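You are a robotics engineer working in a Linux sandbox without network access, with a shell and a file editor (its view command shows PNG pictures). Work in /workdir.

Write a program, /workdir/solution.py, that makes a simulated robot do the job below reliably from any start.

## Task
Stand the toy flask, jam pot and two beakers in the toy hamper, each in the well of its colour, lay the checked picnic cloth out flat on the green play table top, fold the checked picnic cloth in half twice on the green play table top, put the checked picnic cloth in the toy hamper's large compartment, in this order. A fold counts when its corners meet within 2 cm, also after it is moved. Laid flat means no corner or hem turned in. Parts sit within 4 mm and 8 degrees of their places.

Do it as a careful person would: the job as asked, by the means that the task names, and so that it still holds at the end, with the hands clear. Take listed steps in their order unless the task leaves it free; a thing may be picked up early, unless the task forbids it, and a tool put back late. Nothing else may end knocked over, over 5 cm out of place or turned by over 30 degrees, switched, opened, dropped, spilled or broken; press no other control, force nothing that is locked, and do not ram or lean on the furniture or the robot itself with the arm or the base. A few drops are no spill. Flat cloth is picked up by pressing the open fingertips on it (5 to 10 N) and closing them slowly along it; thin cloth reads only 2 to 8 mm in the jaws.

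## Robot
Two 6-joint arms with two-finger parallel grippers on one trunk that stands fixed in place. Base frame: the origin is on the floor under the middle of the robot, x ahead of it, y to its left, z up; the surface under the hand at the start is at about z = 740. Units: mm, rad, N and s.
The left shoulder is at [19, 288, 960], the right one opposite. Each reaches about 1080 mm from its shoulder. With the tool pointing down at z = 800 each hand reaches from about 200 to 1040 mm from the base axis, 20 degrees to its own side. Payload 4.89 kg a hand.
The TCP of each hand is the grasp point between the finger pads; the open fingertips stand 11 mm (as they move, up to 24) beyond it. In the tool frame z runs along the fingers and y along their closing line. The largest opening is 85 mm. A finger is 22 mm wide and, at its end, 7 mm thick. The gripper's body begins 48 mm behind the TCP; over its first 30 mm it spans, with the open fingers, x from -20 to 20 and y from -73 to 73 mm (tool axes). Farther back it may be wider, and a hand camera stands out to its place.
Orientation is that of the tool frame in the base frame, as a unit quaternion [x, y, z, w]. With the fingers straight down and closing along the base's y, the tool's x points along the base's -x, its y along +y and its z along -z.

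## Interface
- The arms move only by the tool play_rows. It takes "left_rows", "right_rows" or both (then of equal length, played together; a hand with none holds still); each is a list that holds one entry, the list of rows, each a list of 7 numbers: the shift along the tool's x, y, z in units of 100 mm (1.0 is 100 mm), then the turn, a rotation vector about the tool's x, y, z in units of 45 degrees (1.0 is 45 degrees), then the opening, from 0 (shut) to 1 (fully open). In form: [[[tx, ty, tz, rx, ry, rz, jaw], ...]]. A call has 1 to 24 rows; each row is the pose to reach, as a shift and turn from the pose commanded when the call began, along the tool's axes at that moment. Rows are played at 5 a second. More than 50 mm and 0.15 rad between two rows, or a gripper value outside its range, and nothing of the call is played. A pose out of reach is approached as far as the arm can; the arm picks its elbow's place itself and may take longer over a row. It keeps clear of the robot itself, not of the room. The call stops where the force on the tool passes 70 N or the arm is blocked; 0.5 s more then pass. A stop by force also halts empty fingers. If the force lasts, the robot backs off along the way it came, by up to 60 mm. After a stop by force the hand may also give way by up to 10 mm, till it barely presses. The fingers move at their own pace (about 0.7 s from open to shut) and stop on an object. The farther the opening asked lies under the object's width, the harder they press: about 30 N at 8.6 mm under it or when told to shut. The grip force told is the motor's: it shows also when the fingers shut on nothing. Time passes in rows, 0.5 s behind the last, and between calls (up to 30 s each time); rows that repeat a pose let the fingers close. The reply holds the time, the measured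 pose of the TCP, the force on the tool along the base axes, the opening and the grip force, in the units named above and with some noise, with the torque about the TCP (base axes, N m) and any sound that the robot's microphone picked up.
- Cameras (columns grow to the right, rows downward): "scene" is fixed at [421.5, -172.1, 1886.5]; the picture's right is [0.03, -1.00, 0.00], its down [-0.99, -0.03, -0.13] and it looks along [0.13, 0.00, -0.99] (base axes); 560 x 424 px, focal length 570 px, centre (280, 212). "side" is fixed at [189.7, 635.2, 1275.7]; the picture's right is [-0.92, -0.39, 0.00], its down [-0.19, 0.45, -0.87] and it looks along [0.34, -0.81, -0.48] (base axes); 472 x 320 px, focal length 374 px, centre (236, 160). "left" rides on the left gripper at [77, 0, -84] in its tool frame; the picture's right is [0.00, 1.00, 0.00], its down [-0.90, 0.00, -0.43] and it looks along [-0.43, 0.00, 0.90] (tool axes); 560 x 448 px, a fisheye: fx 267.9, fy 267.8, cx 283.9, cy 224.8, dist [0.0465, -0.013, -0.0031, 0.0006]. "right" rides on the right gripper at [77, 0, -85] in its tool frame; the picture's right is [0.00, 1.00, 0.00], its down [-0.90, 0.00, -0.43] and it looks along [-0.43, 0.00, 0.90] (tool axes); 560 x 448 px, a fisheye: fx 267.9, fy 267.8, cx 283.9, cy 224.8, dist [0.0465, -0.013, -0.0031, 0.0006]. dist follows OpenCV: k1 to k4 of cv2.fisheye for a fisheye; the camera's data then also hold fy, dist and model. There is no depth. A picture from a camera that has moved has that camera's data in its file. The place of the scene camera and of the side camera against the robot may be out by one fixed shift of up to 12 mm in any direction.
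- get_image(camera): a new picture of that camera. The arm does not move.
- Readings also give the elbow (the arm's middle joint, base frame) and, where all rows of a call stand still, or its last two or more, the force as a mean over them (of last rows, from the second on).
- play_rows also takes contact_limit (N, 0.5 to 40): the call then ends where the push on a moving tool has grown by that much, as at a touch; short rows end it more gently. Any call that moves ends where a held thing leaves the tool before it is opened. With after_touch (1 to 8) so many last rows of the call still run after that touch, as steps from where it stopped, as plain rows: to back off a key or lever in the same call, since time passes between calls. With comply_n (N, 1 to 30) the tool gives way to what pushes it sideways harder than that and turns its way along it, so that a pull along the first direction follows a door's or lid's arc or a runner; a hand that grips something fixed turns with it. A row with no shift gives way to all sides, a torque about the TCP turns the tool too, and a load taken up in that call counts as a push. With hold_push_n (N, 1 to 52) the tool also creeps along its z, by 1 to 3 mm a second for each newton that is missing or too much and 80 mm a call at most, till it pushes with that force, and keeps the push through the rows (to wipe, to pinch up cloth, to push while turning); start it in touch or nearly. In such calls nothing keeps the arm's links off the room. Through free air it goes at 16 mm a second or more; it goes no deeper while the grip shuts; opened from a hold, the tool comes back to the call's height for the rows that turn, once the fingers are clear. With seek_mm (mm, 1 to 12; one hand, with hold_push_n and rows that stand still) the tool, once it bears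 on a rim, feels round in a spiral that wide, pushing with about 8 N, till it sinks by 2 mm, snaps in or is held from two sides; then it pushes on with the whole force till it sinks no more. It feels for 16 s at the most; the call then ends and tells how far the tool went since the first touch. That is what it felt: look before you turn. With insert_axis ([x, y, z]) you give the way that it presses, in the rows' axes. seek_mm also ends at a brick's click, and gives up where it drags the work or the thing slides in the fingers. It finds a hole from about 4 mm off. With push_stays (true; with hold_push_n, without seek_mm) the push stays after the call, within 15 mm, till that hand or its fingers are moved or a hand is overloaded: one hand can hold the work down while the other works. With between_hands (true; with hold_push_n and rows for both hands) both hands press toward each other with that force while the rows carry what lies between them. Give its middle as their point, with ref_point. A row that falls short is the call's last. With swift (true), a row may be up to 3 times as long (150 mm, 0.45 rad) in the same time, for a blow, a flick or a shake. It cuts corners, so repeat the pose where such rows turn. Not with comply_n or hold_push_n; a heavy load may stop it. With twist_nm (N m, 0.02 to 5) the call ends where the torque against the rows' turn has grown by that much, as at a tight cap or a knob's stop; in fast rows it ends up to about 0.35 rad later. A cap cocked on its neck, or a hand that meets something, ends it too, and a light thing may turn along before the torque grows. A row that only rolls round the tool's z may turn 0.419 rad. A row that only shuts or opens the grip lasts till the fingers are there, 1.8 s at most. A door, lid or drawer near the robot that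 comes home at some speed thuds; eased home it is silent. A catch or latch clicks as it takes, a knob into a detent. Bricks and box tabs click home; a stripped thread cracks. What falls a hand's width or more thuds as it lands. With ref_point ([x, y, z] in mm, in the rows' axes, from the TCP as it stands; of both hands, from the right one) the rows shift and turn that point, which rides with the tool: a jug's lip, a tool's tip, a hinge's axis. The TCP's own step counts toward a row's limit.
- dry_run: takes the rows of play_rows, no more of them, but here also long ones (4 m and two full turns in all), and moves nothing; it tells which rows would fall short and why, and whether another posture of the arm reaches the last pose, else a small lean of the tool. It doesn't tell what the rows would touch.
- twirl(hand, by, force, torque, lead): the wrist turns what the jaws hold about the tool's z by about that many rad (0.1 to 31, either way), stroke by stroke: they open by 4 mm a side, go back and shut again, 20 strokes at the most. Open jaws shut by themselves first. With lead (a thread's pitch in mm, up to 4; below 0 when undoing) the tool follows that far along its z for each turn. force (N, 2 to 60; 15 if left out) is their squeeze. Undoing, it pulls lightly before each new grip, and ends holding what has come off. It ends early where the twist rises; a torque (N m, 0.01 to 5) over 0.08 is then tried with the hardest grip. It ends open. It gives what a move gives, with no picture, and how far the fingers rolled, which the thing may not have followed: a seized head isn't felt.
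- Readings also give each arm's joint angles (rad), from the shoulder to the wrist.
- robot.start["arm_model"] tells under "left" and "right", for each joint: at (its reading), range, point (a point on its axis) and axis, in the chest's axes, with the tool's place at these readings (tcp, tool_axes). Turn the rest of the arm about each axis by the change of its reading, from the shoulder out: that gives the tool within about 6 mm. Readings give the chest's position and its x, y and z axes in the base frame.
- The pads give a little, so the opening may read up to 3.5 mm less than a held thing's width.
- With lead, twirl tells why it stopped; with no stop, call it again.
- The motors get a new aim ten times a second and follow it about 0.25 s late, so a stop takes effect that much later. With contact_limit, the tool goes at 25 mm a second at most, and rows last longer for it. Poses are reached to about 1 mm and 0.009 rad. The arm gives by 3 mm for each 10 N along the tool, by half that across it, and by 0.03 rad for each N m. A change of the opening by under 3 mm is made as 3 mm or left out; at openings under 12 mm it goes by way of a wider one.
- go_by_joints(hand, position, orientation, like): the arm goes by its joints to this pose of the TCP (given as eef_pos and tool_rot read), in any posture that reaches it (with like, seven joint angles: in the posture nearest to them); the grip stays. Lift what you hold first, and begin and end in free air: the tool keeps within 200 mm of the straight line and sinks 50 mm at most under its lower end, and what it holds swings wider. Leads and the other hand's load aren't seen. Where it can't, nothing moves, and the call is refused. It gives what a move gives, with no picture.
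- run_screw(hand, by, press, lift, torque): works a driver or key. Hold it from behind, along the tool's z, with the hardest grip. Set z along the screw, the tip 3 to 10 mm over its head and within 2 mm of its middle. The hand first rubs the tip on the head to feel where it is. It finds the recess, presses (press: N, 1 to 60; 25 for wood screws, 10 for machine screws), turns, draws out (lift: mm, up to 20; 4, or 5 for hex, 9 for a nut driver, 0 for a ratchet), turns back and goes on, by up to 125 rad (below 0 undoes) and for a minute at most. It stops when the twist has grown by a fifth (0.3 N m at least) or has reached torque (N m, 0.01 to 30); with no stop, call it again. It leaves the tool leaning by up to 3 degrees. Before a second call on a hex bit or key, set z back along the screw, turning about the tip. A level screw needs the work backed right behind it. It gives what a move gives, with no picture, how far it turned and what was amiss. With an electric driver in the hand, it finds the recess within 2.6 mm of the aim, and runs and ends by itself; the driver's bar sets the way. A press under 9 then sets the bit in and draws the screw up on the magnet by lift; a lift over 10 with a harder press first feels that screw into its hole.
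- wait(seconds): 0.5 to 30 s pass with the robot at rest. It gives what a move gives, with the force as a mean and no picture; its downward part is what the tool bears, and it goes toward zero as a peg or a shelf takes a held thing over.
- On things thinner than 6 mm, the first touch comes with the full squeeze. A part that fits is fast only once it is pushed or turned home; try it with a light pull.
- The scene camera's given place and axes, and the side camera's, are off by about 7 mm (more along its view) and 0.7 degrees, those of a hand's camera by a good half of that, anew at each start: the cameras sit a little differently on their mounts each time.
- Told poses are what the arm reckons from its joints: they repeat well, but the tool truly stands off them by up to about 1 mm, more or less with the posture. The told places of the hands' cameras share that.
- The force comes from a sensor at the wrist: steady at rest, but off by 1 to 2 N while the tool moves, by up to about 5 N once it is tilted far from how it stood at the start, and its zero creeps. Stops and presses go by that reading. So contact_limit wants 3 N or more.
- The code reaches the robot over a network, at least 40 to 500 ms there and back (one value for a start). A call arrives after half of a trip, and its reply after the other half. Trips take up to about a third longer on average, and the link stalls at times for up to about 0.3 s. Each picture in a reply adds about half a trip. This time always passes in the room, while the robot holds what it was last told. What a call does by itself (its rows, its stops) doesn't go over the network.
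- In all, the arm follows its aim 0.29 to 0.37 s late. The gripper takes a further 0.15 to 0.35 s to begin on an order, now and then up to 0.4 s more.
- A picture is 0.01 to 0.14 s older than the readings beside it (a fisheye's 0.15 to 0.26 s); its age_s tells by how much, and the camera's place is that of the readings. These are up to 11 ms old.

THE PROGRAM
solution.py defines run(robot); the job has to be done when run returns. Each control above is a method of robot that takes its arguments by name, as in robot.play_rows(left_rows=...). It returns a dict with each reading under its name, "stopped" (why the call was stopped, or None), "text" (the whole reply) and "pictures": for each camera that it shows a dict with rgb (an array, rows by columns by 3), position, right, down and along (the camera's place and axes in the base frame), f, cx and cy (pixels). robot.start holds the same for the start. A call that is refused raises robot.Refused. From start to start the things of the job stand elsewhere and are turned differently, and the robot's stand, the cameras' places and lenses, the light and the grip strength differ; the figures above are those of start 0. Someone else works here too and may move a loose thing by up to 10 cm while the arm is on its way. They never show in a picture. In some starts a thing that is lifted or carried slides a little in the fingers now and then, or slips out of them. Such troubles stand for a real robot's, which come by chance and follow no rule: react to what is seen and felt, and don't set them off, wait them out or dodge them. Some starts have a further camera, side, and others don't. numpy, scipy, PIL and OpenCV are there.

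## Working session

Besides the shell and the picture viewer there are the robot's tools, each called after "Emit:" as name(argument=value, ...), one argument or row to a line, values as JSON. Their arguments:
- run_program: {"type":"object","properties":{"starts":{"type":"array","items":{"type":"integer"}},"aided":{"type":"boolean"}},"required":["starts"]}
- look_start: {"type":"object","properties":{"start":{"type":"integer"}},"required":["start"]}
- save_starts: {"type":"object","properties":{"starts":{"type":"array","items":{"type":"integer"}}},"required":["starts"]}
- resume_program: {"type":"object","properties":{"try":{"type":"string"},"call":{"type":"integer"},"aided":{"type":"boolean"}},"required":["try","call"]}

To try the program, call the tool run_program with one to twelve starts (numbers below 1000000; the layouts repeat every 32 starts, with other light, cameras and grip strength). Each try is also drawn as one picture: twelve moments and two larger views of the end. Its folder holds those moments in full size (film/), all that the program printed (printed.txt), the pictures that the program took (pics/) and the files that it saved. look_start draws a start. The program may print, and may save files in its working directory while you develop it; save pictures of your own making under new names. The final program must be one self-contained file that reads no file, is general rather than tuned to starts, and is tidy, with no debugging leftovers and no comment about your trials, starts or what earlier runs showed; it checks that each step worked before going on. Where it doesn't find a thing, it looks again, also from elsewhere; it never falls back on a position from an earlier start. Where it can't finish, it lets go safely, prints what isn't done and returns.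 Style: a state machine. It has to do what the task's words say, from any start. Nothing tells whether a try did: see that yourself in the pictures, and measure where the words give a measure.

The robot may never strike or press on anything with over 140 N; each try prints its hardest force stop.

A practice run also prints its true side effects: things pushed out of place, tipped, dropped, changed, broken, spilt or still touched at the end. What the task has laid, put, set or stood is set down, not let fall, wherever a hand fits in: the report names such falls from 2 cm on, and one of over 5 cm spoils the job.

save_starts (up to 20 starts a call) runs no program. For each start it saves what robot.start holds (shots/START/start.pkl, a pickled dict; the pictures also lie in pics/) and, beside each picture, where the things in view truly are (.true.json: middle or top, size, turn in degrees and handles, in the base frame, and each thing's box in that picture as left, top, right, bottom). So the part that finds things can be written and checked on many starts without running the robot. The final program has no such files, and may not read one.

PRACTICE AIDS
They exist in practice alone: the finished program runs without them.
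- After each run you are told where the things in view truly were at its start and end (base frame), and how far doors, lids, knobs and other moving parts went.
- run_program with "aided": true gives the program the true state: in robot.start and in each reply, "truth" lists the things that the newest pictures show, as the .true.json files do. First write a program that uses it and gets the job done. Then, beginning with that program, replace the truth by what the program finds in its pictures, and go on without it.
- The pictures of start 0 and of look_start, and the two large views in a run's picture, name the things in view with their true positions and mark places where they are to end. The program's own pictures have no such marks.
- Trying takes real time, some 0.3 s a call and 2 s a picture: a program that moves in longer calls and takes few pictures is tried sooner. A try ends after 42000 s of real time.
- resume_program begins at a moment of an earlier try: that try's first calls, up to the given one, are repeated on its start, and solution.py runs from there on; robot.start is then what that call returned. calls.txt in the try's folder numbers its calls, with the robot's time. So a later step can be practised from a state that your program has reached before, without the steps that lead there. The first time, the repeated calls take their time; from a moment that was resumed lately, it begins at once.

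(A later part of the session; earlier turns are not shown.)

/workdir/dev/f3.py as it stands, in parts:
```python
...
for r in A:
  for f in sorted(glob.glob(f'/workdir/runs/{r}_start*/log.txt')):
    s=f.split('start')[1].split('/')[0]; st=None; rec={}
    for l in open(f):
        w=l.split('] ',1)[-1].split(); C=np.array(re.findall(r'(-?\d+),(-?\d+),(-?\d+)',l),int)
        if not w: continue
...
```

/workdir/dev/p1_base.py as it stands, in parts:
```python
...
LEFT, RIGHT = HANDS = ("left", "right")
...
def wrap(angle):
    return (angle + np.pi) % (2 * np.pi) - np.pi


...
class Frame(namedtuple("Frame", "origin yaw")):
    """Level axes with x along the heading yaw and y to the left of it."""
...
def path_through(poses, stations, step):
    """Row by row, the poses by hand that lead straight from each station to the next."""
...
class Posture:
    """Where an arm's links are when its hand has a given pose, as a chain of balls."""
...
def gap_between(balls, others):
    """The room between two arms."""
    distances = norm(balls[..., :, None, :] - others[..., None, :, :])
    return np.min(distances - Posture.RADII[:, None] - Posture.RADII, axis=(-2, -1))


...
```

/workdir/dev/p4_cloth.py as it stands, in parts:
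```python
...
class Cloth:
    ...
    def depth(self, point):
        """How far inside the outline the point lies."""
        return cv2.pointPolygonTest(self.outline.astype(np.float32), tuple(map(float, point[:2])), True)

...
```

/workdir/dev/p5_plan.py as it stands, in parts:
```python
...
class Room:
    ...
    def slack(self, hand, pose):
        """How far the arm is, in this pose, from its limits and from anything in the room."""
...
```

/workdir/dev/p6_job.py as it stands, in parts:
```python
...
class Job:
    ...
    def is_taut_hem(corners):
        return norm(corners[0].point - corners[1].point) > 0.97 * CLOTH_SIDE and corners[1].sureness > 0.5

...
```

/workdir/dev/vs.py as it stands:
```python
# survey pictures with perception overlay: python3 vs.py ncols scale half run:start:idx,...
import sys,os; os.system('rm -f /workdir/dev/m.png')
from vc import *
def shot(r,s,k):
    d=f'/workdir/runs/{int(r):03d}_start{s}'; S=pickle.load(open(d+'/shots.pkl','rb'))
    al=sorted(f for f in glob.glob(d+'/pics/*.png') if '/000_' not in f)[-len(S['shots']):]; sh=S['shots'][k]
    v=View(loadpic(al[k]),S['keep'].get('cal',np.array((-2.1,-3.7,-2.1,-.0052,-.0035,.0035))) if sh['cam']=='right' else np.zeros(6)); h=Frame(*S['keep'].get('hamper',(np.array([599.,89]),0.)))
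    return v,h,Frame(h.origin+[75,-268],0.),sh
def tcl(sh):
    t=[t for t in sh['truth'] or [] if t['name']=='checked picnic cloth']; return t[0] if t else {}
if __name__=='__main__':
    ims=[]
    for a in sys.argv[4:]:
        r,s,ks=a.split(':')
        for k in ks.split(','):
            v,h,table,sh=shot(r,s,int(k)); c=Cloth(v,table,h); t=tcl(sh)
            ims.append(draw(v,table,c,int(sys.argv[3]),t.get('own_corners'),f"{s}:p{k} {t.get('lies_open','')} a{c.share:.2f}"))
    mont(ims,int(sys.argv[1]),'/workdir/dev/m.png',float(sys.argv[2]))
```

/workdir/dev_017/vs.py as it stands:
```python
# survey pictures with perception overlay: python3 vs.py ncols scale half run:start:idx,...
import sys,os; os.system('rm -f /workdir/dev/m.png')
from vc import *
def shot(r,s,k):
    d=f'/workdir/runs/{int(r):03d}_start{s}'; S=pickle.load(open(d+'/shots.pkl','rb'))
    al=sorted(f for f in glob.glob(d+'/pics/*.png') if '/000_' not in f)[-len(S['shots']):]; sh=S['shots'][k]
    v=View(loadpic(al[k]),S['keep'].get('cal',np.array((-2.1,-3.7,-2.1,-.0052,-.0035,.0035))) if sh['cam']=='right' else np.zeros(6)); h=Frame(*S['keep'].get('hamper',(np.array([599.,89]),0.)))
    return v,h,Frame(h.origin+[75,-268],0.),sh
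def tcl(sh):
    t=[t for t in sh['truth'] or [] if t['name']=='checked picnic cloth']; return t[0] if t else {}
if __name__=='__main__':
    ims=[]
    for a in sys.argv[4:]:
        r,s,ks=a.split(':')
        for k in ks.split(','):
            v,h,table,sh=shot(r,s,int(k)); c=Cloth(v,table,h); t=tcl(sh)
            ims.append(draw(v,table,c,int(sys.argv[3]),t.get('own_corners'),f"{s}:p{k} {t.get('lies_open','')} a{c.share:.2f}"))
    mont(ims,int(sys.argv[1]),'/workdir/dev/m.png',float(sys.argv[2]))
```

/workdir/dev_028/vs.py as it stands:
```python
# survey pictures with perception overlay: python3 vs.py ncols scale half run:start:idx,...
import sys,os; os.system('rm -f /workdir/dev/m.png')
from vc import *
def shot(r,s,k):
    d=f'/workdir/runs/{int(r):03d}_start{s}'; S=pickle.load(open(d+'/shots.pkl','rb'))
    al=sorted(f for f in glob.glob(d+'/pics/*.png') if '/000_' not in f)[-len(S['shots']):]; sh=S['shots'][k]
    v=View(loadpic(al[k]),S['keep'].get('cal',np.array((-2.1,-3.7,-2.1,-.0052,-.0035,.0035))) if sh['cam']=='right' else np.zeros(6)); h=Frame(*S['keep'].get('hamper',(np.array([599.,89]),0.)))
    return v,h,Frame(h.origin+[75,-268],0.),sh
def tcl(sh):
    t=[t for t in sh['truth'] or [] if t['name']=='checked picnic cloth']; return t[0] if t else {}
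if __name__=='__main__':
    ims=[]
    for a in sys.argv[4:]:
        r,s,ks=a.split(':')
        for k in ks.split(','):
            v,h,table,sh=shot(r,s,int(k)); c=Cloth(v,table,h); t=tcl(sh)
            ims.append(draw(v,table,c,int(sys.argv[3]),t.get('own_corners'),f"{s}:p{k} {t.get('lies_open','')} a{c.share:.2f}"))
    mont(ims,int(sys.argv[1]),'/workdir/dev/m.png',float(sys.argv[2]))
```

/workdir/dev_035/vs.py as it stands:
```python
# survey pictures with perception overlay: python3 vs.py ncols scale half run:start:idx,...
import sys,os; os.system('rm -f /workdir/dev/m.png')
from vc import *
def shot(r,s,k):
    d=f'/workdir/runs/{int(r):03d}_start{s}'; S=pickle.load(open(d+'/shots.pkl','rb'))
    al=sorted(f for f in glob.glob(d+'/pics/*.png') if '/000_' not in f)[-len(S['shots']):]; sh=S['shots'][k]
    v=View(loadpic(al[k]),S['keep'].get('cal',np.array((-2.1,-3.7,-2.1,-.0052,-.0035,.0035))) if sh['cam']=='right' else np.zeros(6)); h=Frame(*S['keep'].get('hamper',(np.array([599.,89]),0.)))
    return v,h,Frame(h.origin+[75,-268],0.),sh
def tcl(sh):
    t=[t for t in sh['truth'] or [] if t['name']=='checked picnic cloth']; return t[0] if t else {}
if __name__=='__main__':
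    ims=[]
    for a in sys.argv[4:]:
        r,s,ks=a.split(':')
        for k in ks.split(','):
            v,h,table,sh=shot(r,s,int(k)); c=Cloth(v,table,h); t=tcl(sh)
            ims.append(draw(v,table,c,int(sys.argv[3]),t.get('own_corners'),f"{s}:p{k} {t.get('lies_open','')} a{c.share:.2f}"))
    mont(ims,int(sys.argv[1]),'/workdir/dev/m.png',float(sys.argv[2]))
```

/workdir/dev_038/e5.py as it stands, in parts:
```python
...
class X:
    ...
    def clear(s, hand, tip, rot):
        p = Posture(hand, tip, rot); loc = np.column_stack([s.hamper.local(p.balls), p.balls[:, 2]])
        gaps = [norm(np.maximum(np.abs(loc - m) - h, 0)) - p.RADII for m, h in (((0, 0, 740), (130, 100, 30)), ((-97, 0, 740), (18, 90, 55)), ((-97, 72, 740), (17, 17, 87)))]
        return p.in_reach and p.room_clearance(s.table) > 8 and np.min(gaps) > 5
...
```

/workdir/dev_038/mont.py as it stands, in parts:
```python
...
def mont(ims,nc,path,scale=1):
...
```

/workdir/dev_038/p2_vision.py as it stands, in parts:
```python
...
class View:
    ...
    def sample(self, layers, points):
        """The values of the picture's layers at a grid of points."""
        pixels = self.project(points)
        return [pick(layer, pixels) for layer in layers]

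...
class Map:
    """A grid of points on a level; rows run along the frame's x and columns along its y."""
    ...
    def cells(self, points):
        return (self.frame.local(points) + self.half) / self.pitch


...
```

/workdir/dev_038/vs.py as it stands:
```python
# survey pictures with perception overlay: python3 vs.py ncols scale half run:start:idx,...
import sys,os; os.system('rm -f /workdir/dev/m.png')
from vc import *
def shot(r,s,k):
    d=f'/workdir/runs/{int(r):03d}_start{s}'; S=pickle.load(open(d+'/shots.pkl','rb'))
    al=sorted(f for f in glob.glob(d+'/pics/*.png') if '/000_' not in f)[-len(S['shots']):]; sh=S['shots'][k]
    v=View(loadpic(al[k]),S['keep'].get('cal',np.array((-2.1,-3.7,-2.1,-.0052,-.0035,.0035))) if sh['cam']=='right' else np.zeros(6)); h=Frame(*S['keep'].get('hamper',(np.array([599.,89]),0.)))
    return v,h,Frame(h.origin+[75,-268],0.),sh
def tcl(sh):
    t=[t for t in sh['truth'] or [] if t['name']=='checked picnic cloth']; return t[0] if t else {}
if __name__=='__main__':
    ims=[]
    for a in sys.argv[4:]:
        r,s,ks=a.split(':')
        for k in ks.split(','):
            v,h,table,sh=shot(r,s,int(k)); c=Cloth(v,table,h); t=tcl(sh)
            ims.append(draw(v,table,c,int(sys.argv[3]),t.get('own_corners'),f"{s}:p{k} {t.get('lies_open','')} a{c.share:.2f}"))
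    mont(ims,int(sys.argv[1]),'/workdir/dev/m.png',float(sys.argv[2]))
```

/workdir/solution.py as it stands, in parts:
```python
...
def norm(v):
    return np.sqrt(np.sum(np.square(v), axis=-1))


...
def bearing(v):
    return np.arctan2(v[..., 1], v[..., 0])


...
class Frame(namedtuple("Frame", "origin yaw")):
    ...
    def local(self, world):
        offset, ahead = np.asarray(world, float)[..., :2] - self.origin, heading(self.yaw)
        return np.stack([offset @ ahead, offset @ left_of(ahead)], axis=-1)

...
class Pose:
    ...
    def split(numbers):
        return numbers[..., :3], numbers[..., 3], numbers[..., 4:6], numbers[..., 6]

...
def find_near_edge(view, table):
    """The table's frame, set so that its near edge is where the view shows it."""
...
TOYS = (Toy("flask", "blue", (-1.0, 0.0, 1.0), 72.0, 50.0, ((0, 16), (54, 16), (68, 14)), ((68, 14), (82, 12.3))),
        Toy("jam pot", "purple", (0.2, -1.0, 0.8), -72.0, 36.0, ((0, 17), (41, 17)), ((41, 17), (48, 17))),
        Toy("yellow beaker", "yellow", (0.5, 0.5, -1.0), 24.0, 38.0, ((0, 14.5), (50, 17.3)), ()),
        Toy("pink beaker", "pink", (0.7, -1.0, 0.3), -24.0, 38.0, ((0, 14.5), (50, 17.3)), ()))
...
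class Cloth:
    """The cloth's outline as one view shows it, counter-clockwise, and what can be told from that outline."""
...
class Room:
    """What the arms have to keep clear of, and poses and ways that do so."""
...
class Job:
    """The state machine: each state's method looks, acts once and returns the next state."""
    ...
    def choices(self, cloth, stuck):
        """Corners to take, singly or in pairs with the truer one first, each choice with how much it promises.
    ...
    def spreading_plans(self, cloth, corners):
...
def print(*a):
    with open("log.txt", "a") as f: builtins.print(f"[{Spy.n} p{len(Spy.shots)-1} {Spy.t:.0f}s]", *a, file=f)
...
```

```bash
cd /workdir/dev; cat vc.py | head -20; cat > hems.py <<'E'
# cost of each hem choice for flat cloths: python3 hems.py run:start:idx,..
import sys; A=sys.argv[1:]; sys.argv=sys.argv[:1]
from vs import *
import solution as S_
S_.print=lambda *a:None
for a in A:
    r,s,ks=a.split(':')
    for k in map(int,ks.split(',')):
        v,h,table,sh=shot(r,s,k); table=find_near_edge(v,table); c=Cloth(v,table,h)
        job=Job.__new__(Job); job.room=room=Room(table,h); room.stood=list(TOYS); job.cloth=c; job.tried=[]; job.visits=Counter(); out=[]; t0=time.time()
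        for promise,cs in job.choices(c,False):
            if len(cs)==2 and promise>1:
                m=(cs[0].point+cs[1].point)/2-c.centre
                out.append('%d: p%.1f d%d '%(np.degrees(bearing(m)),promise,norm(cs[0].point-cs[1].point))+' '.join('c%.1f@%d%s'%(p.cost,np.degrees(p.goal.yaw),'C' if len(p.lay)>6 else '') for p in job.spreading_plans(c,cs)))
        print(s,k,h.origin.round(),table.local(c.centre).round(),' | '.join(out),'%.0fs'%(time.time()-t0))
E
python3 hems.py 39:44:75,91,107,136 39:34:62,75,85,95 39:41:92,95,99 39:46:71
```

```text
# view cloth perception: python3 vc.py ncols scale files...
import sys,glob,pickle,time,json
src=''.join(open('/workdir/dev/'+f).read() for f in ('p1_base.py','p2_vision.py','p3_toys.py','p4_cloth.py')); exec(src)
from geo import loadpic; from mont import mont
def draw(view,table,c,half=230,tc=None,tag=''):
    g=Map(Frame(c.centre,0.),(half,half),1.,742)
    im=np.clip(view.sample([view.rgb],g.points)[0],0,255).astype(np.uint8)[::-1,::-1].copy()
    px=lambda p:tuple(int(round(v)) for v in (2*half-g.cells(p))[::-1])
    for p in c.outline[::3]: cv2.circle(im,px(p),0,(0,0,255),-1)
    for k in c.corners:
        cv2.circle(im,px(k.point),2,(0,0,0),-1)
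        cv2.putText(im,'%d/%.1f'%(np.degrees(k.angle),k.sureness),px(k.point-unit(k.sides[0]+k.sides[1])*20+[0,30]),0,.45,(0,0,160),1)
    if tc is not None:
        for i,p in enumerate(tc): cv2.circle(im,px(p),4,(255,0,255),1); cv2.putText(im,str(i),px(np.array(p[:2])+[4,-4]),0,.5,(255,0,255),2)
    cv2.putText(im,tag,(4,16),0,.55,(255,255,0),2)
    return im
if __name__=='__main__':
    ims=[]
    for f in sys.argv[3:]:
        s=int(f.split('_start')[1].split('/')[0]) if '_start' in f else int(f.split('shots/')[1].split('/')[0])Traceback (most recent call last):
  File "/workdir/dev/hems.py", line 10, in <module>
    job=Job.__new__(Job); job.room=room=Room(table,h); room.stood=list(TOYS); job.cloth=c; job.tried=[]; job.visits=Counter(); out=[]; t0=time.time()
        ^^^
NameError: name 'Job' is not defined
```

```bash
cd /workdir/dev; sed -i "s/^import solution as S_/exec(open('p5_plan.py').read()+open('p6_job.py').read())/; /^S_.print/d" hems.py; sed -i 's/^for a in A:/_p=print\nfor a in A:/' hems.py; python3 hems.py 39:44:75,91,107,136 39:34:62,75,85,95 39:41:92,95,99 39:46:71
```

```text
44 75 [699. -17.] [-67. -13.] -91: p2.3 d277 c2.7@-180 | -2: p2.2 d296 c2.4@0C | -91: p3.0 d277 c2.7@-180 | 176: p3.3 d295 c3.2@-180 c6.2@89 | -2: p3.3 d296 c2.0@0C | 89: p2.8 d261 c3.2@0 15s
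44 91 [699. -17.] [-75. -60.] -93: p2.3 d277 c3.6@-180 | -2: p2.3 d302 c3.6@14C | 177: p3.3 d289 c3.0@-180 | -2: p3.3 d302 c3.4@0C | 88: p3.0 d278 c4.0@-180 c2.8@59 | -93: p3.0 d277 c3.6@-180 17s
44 107 [699. -17.] [-51. -29.] -93: p2.3 d277 c3.2@-164 | -4: p2.3 d297 c3.2@0C | 176: p3.3 d292 c3.1@-179 | -93: p3.0 d277 c3.2@-164 | 85: p3.2 d283 c3.3@0C | -4: p3.3 d297 c2.9@0C 17s
44 136 [699. -17.] [-67. -64.] -89: p2.3 d276 c4.4@-90 | -1: p2.3 d295 c2.9@0C | 179: p3.3 d290 c3.1@-180 | 89: p3.2 d282 c5.8@-180 c3.2@0C | -1: p3.3 d295 c2.8@0C | -89: p3.0 d276 c4.4@-90 13s
34 62 [499.  82.] [ 18. -24.] 89: p2.3 d289 c1.9@0C c2.9@119 | 0: p2.3 d278 c0.5@0 | -88: p3.3 d288 c4.0@-135 c1.6@0C | 0: p3.0 d277 c0.5@0 | -179: p3.3 d288 c2.8@-90 | 89: p3.3 d289 c2.9@119 c1.9@0C 20s
34 75 [499.  82.] [ 50. -16.] -87: p2.3 d290 c4.2@-180 c2.3@0C | 2: p2.3 d289 c0.4@0C | 91: p3.1 d281 c2.9@119 c1.9@0C | -179: p3.3 d293 c2.7@-90 | -87: p3.3 d290 c4.2@-165 c2.3@0C | 2: p3.3 d289 c0.4@0C 20s
34 85 [499.  82.] [ 48. -15.] 174: p2.3 d294 c4.5@0C c2.7@-180 | 84: p2.3 d283 c4.4@119 c2.0@0C | 84: p3.2 d282 c4.4@119 c2.0@0C | -93: p3.3 d289 c4.0@-135 | 174: p3.3 d294 c2.7@165 c4.3@0C | -2: p3.3 d286 c4.3@-90 c0.4@0C 26s
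34 95 [499.  82.] [ 49. -20.] 175: p2.3 d292 c2.8@-90 | 84: p2.3 d290 c0.5@0C | 175: p3.3 d292 c2.8@-90 | -5: p3.1 d281 c4.4@-90 c0.5@0C | -93: p3.2 d285 c4.0@-135 | 84: p3.3 d290 c0.5@0C 26s
41 92 [700.  82.] [-60. -16.] 92: p2.3 d293 c2.3@0 c1.7@-180 | 3: p2.3 d286 c1.0@0C | 92: p2.5 d292 c2.3@0 c1.6@-135 | 87: p2.0 d262 c1.9@0 c2.5@-180 | 3: p3.3 d286 c1.0@0C | -86: p3.3 d293 c3.2@-90 | -174: p2.1 d271 c1.8@-90 | -177: p1.9 d290 c1.5@-135 24s
41 95 [700.  82.] [-45. -24.] 86: p2.3 d297 c2.3@-180 | -1: p2.3 d279 c1.4@0 | -89: p3.3 d294 c3.3@-90 | -1: p3.1 d278 c1.4@0 | 86: p2.5 d298 c2.7@105 c2.3@-180 | 80: p2.0 d268 c3.2@-180 | -177: p2.0 d270 c1.8@-90 c4.2@59 | 178: p2.0 d290 c1.4@-150 31s
41 99 [700.  82.] [-69. -25.] 93: p2.3 d291 c2.2@14 c1.5@-135 | 3: p2.3 d293 c0.8@0C | 4: p3.3 d294 c0.8@0C | -86: p3.1 d279 c1.6@-90 | 93: p2.5 d290 c2.2@0 c1.5@-135 | 88: p2.0 d262 c2.0@0 c2.6@-180 | -171: p2.1 d274 c1.8@-90 c5.1@74 | -175: p2.2 d293 c1.5@-150 22s
46 71 [ 651. -167.] [-88. -32.] 96: p2.3 d288 c8.2@59 c5.3@-180 | 8: p2.3 d295 c4.4@0C | -83: p3.3 d292  | 96: p3.1 d288 c8.2@59 c5.3@-180 | 8: p3.3 d295 c4.3@0C | -171: p3.1 d290 c4.1@-180 8s
```

```bash
cd /workdir/dev; cat > hems2.py <<'E'
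# why the left-hem comb fails: python3 hems2.py direction run:start:idx,..
import sys; A=sys.argv[1:]; sys.argv=sys.argv[:1]
from vs import *
exec(open('p5_plan.py').read()+open('p6_job.py').read())
why=Counter()
def is_clear(self,poses,stations):
    path = path_through(poses, [{}, *stations], 25.0)
    gap = gap_between(*(Posture(hand, path[hand]).balls for hand in HANDS)) - self.SPARE
    sl=dict(gap=gap,**{h:self.slack(h,path[h]) for h in HANDS}); ok=True
    for k,s in sl.items():
        if s.min()<min(0,s[0]-2):
            i=s.argmin(); ok=False
            why[k+('P' if k!='gap' and Posture(k,path[k][i]).slack<0 else '')+'%d/10'%(10*i/len(s))+' z%d'%(round((path[LEFT].tip[i,2]-740)/50)*50)]+=1
    why['ok' if ok else 'no']+=1
    return ok
Room.is_clear=is_clear
P=Room.plan; C=Room.carrying
def carrying(self,*a): why['try']+=1; return C(self,*a)
def plan(self,ways,start,places,hold):
    why.clear(); p=P(self,ways,start,places,hold)
    if hold.dip: print('   ways',len(ways),np.round([sum(g.cost for g in w.values()) for w in ways[:6]],1),'places',[(round(c,1),int(np.degrees(f.yaw))) for c,f in places][:3],'->',p and round(p.cost,1),dict(why))
    return p
Room.plan=plan; Room.carrying=carrying
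for a in A[1:]:
    r,s,ks=a.split(':')
    for k in map(int,ks.split(',')):
        v,h,table,sh=shot(r,s,k); table=find_near_edge(v,table); c=Cloth(v,table,h)
        job=Job.__new__(Job); job.room=room=Room(table,h); room.stood=list(TOYS); job.cloth=c
        promise,cs=max(((p,cs) for p,cs in job.choices(c,False) if len(cs)==2 and abs(wrap(bearing((cs[0].point+cs[1].point)/2-c.centre)-np.radians(float(A[0]))))<.5),key=lambda e:e[0])
        print(s,k,job.is_taut_hem(cs)); list(job.spreading_plans(c,cs))
E
python3 hems2.py 90 39:44:75,91 39:41:92,95,99 39:46:71 | sed 's/np.float64//g' | cut -c1-260; python3 hems2.py 0 39:44:75 39:41:95 39:34:62 39:46:71 | sed 's/np.float64//g'| cut -c1-260
```

```text
44 75 False
44 91 False
41 92 False
41 95 False
41 99 False
46 71 True
   ways 35 [0.5 0.5 0.5 0.5 1.6 1.6] places [((1.9), 0), ((2.2), 0), ((2.4), 0)] -> None {'try': 24}
   ways 18 [1.1 1.1 1.1 1.1 2.2 2.3] places [] -> None {}
44 75 True
   ways 25 [0.8 0.8 1.9 2.  2.  2. ] places [((1.0), 0), ((1.2), 0), ((1.2), 0)] -> 2.0 {'try': 2, 'ok': 2}
41 95 False
34 62 False
46 71 True
   ways 18 [2.2 2.3 2.3 2.3 2.3 2.3] places [((1.7), 0), ((2.1), 0), ((2.2), 0)] -> 4.3 {'try': 4, 'ok': 1}
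```

```bash
cd /workdir/dev; cat > f1.py <<'E'
# folded cloth: outline vs true offsets: python3 f1.py runs
import sys,re,glob,numpy as np
rows={1:[],2:[]}
for r in sys.argv[1:]:
  for f in sorted(glob.glob(f'/workdir/runs/{r}_start*/log.txt')):
    s=f.split('start')[1].split('/')[0]; st=0
    for l in open(f):
        w=l.split('] ',1)[-1].split(); C=np.array(re.findall(r'(-?\d+),(-?\d+),(-?\d+)',l),int)
        if not w: continue
        if w[0]=='plan': st=1
        if w[0]=='down' and st==-2: st=2
        if w[0]=='up': st=-2
        if w[0]=='SEE' and st>0 and len(C)==4 and 'unev' in l:
            sd=np.array(re.search(r'\[([^\]]*)\] unev',l)[1].split(),float); D=np.linalg.norm(C[:,None,:2]-C[:,:2],axis=-1)
            pairs=min((((0,1),(2,3)),((0,3),(1,2))),key=lambda p:D[p[0]]+D[p[1]])
            off=[tuple(int(x) for x in (C[a]-C[b])[:2]) for a,b in pairs]
            rows[st].append((max(D[p] for p in pairs) if st==1 else D.max(),f"{r}:{s}:{l.split()[1]} {np.sort(sd).astype(int)} u{w[-1]} T{re.search(r'top (\S+)',l)[1]} z{C[:,2].max()}"+(f" {off}".replace(' ','') if st==1 else ''))); st=0
for k in rows:
    print('fold',k)
    for d,t in sorted(rows[k]): print('%3d'%d,t)
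E
python3 f1.py 035 037 039; grep -h pulled /workdir/runs/039_start*/log.txt | python3 -c "
import sys,re,numpy as np
z=np.array([(float(a),float(b)) for l in sys.stdin for a,b in re.findall(r'\((-?[\d.]+), ([\d.]+)\)',l)]); m=z[:,1]<.05; print(len(z),m.mean(),np.percentile(z[m,0],[2,10,50,90,98]))"
```

```text
fold 1
  3 039:37:p88 [149 149 295 300] u12.4 T20 z5[(2,0),(-3,1)]
  3 035:14:p40 [147 151 298 301] u5.4 T12 z4[(2,1),(-2,-3)]
  3 035:1:p47 [148 152 292 304] u7.7 T17 z17[(2,-3),(-3,2)]
  3 039:38:p52 [146 148 295 299] u5.1 T13 z5[(-3,-2),(1,2)]
  4 035:0:p44 [147 150 299 299] u2.6 T11 z11[(-4,1),(-1,1)]
  5 035:5:p38 [148 148 289 303] u5.9 T11 z2[(-4,2),(-1,5)]
  5 037:1:p45 [148 150 296 297] u4.1 T11 z4[(1,0),(5,-2)]
  6 039:53:p44 [148 151 293 301] u7.1 T12 z6[(-2,-3),(4,-5)]
  6 037:24:p43 [148 152 292 300] u4.2 T13 z5[(-6,3),(0,0)]
  7 039:56:p55 [147 150 299 300] u4.5 T8 z4[(-3,2),(-7,0)]
  7 039:52:p118 [145 149 299 299] u9.7 T18 z11[(-7,-1),(5,4)]
  7 037:30:p50 [147 150 294 301] u6.0 T15 z15[(-4,6),(-1,-4)]
  8 035:3:p40 [150 152 295 301] u6.4 T12 z5[(-1,1),(-8,2)]
  8 039:36:p44 [146 148 293 301] u6.6 T9 z2[(0,-4),(-2,-8)]
  9 035:9:p41 [149 150 296 299] u5.1 T16 z16[(-6,7),(2,0)]
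  9 037:2:p58 [145 150 294 303] u6.8 T10 z2[(0,-7),(3,9)]
 10 039:36:p108 [146 148 293 302] u8.1 T10 z2[(-1,5),(7,-8)]
 12 039:34:p117 [144 148 299 299] u11.9 T14 z12[(-5,6),(1,-12)]
 18 039:52:p83 [141 167 290 314] u12.0 T17 z16[(-1,18),(-1,9)]
 18 037:4:p46 [132 155 296 309] u8.1 T25 z4[(-9,-16),(-1,-15)]
 18 037:9:p60 [147 150 294 296] u5.0 T21 z21[(-11,15),(6,-2)]
 27 039:40:p46 [148 151 294 298] u6.6 T24 z2[(-27,-1),(2,6)]
 36 039:46:p74 [147 152 297 311] u23.6 T22 z18[(2,-19),(-22,-29)]
fold 2
  5 035:9:p54 [148 149 150 151] u5.1 T15 z3
  6 037:30:p63 [148 148 149 151] u3.1 T13 z10
  7 035:0:p57 [146 146 148 153] u5.8 T16 z3
  7 035:5:p51 [149 150 151 152] u5.2 T15 z4
  9 035:3:p55 [151 151 151 152] u4.4 T18 z5
 11 039:56:p71 [150 152 153 155] u9.2 T14 z8
 12 037:1:p58 [148 149 152 158] u5.8 T13 z8
 12 035:1:p61 [146 151 151 152] u10.1 T20 z5
 13 039:53:p61 [149 149 151 151] u3.9 T23 z6
 13 035:14:p54 [147 151 152 152] u8.0 T19 z19
 15 039:36:p124 [144 148 149 158] u11.4 T29 z11
 18 039:37:p104 [148 150 151 151] u5.5 T12 z12
 21 039:38:p68 [147 148 150 162] u8.9 T19 z19
 23 039:34:p149 [149 151 153 154] u10.3 T18 z6
 26 039:36:p60 [147 150 152 159] u10.7 T24 z24
 31 039:40:p63 [148 149 151 158] u4.9 T19 z3
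154 037:9:p73 [145 145 148 150] u8.0 T35 z15
164 039:52:p134 [148 150 150 152] u15.7 T24 z17
174 037:4:p59 [150 150 150 151] u11.6 T29 z14
252 0.8095238095238095 [0.  0.3 1.2 1.9 2.3]
```

```bash
cd /workdir/dev; cat > dz.py <<'E'
# outline depth at box corners vs true corner z: python3 dz.py run
import sys,re; A=sys.argv[1:]; sys.argv=sys.argv[:1]
from vs import *
R=[]
for f in sorted(glob.glob(f'/workdir/runs/{A[0]}_start*/log.txt')):
    s=f.split('start')[1].split('/')[0]; ks=[int(l.split()[1][1:]) for l in open(f) if ' SEE ' in l and re.search(r'open 0\.9[4-9]|open 1',l)][::2][:9]
    for k in ks:
        v,h,table,sh=shot(A[0],s,k); c=Cloth(v,find_near_edge(v,table),h); T=np.array(tcl(sh)['own_corners'])
        for b in c.box:
            t=T[norm(T[:,:2]-b).argmin()]; R.append((-c.depth(b),t[2]-740,norm(t[:2]-b)))
R=np.array(R)
for lo,hi in ((-9,3),(3,4),(4,5),(5,6),(6,7),(7,8),(8,9.5),(9.5,12),(12,40)):
    m=(R[:,0]>=lo)&(R[:,0]<hi); print(lo,hi,m.sum(),'z>5:',(R[m,1]>5).sum(),'dist pct',np.percentile(R[m,2],[10,50,90]).round() if m.any() else '')
E
python3 dz.py 039
```

```text
-9 3 41 z>5: 3 dist pct [ 2.  4. 13.]
3 4 21 z>5: 2 dist pct [ 2.  4. 11.]
4 5 27 z>5: 6 dist pct [3. 6. 9.]
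5 6 13 z>5: 3 dist pct [ 3.  6. 15.]
6 7 19 z>5: 2 dist pct [ 4.  7. 13.]
7 8 9 z>5: 2 dist pct [ 4.  7. 12.]
8 9.5 11 z>5: 4 dist pct [ 5. 11. 15.]
9.5 12 6 z>5: 1 dist pct [ 9. 12. 22.]
12 40 21 z>5: 10 dist pct [19. 28. 31.]
```

```bash
cd /workdir/dev; python3 st.py 6 165 39:37:88,104 39:38:52,68 39:53:44,61 39:56:55,71 39:52:118,134,83 39:36:44,60,124 39:34:117,149 39:40:46,63; python3 -c "
import cv2; im=cv2.imread('m.png'); cv2.imwrite('m.png',cv2.resize(im,None,fx=.72,fy=.72,interpolation=cv2.INTER_AREA))"
```

```text
0.14545464515686035
```

View /workdir/dev/m.png

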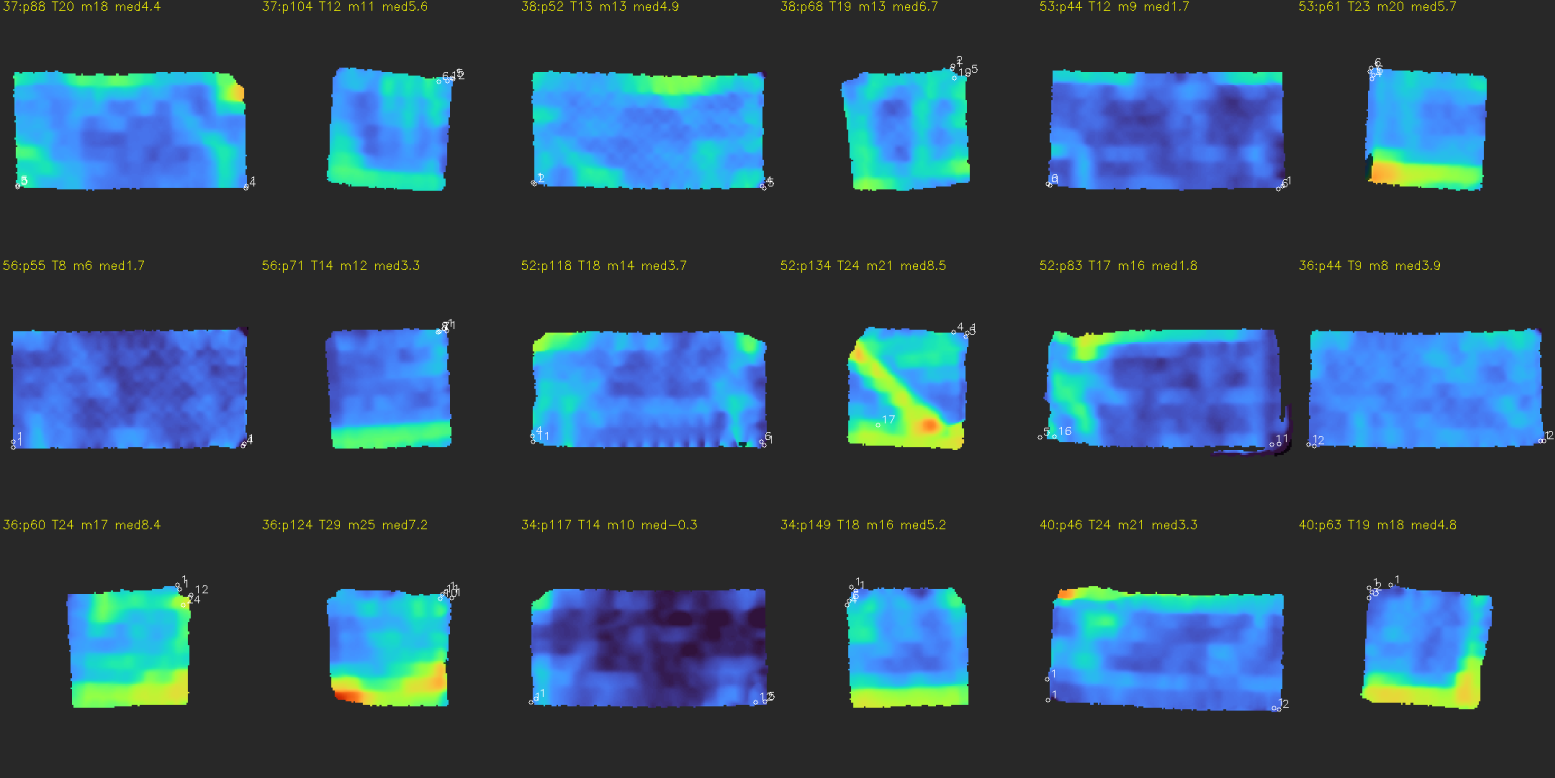

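```bash
cd /workdir/dev; cat > zp.py <<'E'
# upright zoom of folded cloth: python3 zp.py ncols halfx halfy px_per_mm run:start:idx,..
import sys; A=sys.argv[1:]; sys.argv=sys.argv[:1]
from vs import *
ims=[]
for a in A[4:]:
    r,s,ks=a.split(':')
    for k in map(int,ks.split(',')):
        v,h,table,sh=shot(r,s,k); c=Cloth(v,find_near_edge(v,table),h); t=tcl(sh); hx,hy,sc=map(float,A[1:4])
        g=Map(Frame(c.centre,0.),(hx,hy),1/sc,744); im=np.clip(v.sample([v.rgb],g.points)[0],0,255).astype(np.uint8)[::-1,::-1].copy()
        for p in t.get('own_corners',[]): cv2.circle(im,tuple(int(u) for u in (np.array(im.shape[:2])-1-g.cells(p))[::-1]),3,(0,0,255),1)
        cv2.putText(im,f'{s}:p{k}',(3,14),0,.5,(255,255,0),1); ims.append(im)
mont(ims,int(A[0]),'/workdir/dev/m.png',1.0)
E
python3 zp.py 4 95 95 2 39:40:63 39:34:149 39:38:68 39:36:60 39:37:104 39:53:61 39:56:71 39:36:124
```

```text
(no output)
```

View /workdir/dev/m.png

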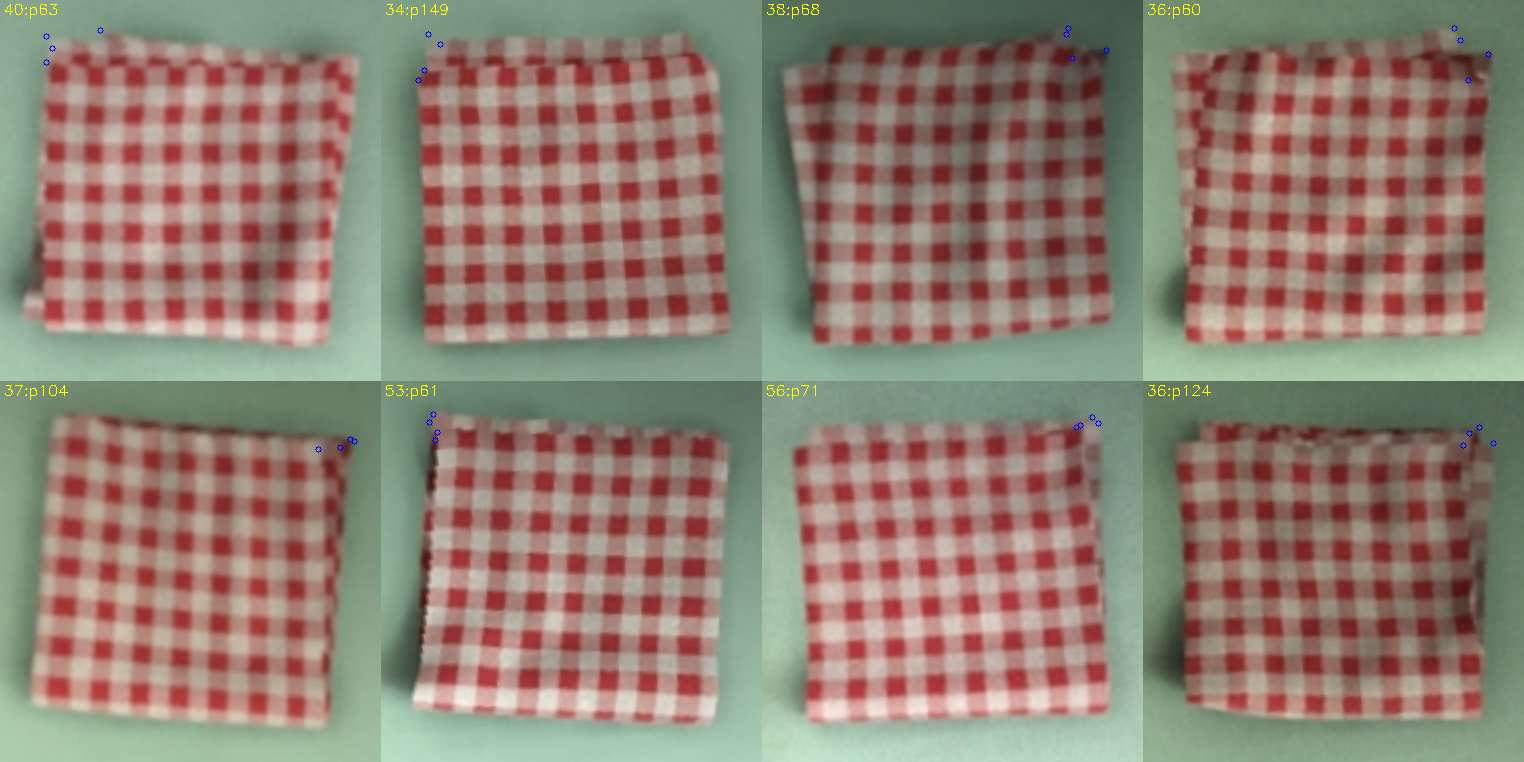

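```bash
cd /workdir/dev; cp -r /workdir/dev /workdir/dev_039 2>/dev/null; cat p2_vision.py | sed -n 1,75p; cat ed.py
```

```text
# ---------------------------------------------------------------------------------------- pictures

TABLE_CHROMA = np.array([-0.20, -0.14])
OWN_FINGERS = np.array([(0, 448), (70, 328), (125, 322), (165, 266), (206, 266), (206, 335), (188, 355), (215, 392),
                        (353, 392), (380, 355), (362, 335), (362, 266), (403, 266), (443, 322), (498, 328), (560, 440),
                        (560, 448)], np.int32)


def pick(layer, pixels, blend=cv2.INTER_LINEAR):
    """The layer's values at a row or a grid of pixels."""
    if not pixels.size:
        return np.zeros(pixels.shape[:-1] + layer.shape[2:])
    values = cv2.remap(np.asarray(layer, np.float32), pixels.reshape(len(pixels), -1, 2).astype(np.float32), None, blend)
    return values.reshape(pixels.shape[:-1] + layer.shape[2:])


class View:
    """One picture with its camera. Colours are judged against the table's green, which shows the cast."""

    def __init__(self, picture, mount_error):
        self.picture = picture
        self.fisheye = picture.get("model") == "fisheye"
        self.focal = np.array([picture["f"], picture.get("fy", picture["f"])])
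        self.middle = np.array([picture["cx"], picture["cy"]]) - 0.5
        self.remount(mount_error)
        self.rgb = np.asarray(picture["rgb"], np.float32)
        self.log = np.log(cv2.GaussianBlur(self.rgb, (0, 0), 0.7) + 4)
        red, blue = self.log[..., 0] - self.log[..., 1], self.log[..., 2] - self.log[..., 1]
        self.green = (red + blue < -0.17) & (red < -0.02) & (blue < -0.02)
        cast = [np.median(c[self.green]) for c in (red, blue)] - TABLE_CHROMA if self.green.sum() > 2000 else (0, 0)
        self.red, self.blue = red - np.float32(cast[0]), blue - np.float32(cast[1])
        self.white = ramp(self.red + self.blue, -0.22, -0.12) * ramp(-np.hypot(self.red, self.blue), -0.36, -0.24)
        self.clear = np.ones(red.shape, np.float32)
        if self.fisheye:
            self.clear = cv2.circle(0 * self.clear, tuple(int(c) for c in self.middle), 290, 1, -1)
            cv2.fillPoly(self.clear, [OWN_FINGERS], 0)

    def remount(self, error):
        """Corrects the camera's told place by a shift and a turn in its own axes."""
        axes = np.column_stack([self.picture[name] for name in ("right", "down", "along")])
        self.position = np.asarray(self.picture["position"]) + axes @ error[:3]
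        self.axes = axes @ turn(error[3:])

    def bend(self, angle):
        return np.polyval([*self.picture["dist"][::-1], 1.0], angle ** 2)

    def project(self, points):
        seen = (np.asarray(points, float) - self.position) @ self.axes
        if not self.fisheye:
            return self.middle + self.focal * seen[..., :2] / np.maximum(seen[..., 2:], 1.0)
        angle = np.arctan2(norm(seen[..., :2]), seen[..., 2])
        return self.middle + self.focal * unit(seen[..., :2]) * (angle * self.bend(np.minimum(angle, 1.4)))[..., None]

    def on_level(self, pixels, z):
        """The points at height z that the pixels show."""
        flat = (np.asarray(pixels, float) - self.middle) / self.focal
        if self.fisheye:
            angle = norm(flat)
            for _ in range(6):
                angle = norm(flat) / self.bend(angle)
            flat = unit(flat) * np.tan(np.minimum(angle, 1.5))[..., None]
        rays = at(flat, 1.0) @ self.axes.T
        return self.position + rays * ((z - self.position[2]) / np.minimum(rays[..., 2:], -1e-3))

    def sample(self, layers, points):
        """The values of the picture's layers at a grid of points."""
        pixels = self.project(points)
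        return [pick(layer, pixels) for layer in layers]

    def colour(self, name):
        """How surely, from 0 to 1, each pixel has the named colour."""
        red, blue = self.red, self.blue
        if name == "blue":
            return ramp(blue - red, 0.25, 0.55) * ramp(-red, 0.05, 0.15) * ramp(blue, 0.0, 0.15)
def sub(f,a,b):
    f='/workdir/dev/'+f; s=open(f).read(); assert s.count(a)==1,(f,a,s.count(a)); open(f,'w').write(s.replace(a,b))
def cut(f,a,b,new):
    f='/workdir/dev/'+f; s=open(f).read(); assert s.count(a)==1,(f,a,s.count(a)); i=s.index(a); j=s.index(b,i+1) if b else len(s); open(f,'w').write(s[:i]+new+s[j:])
```

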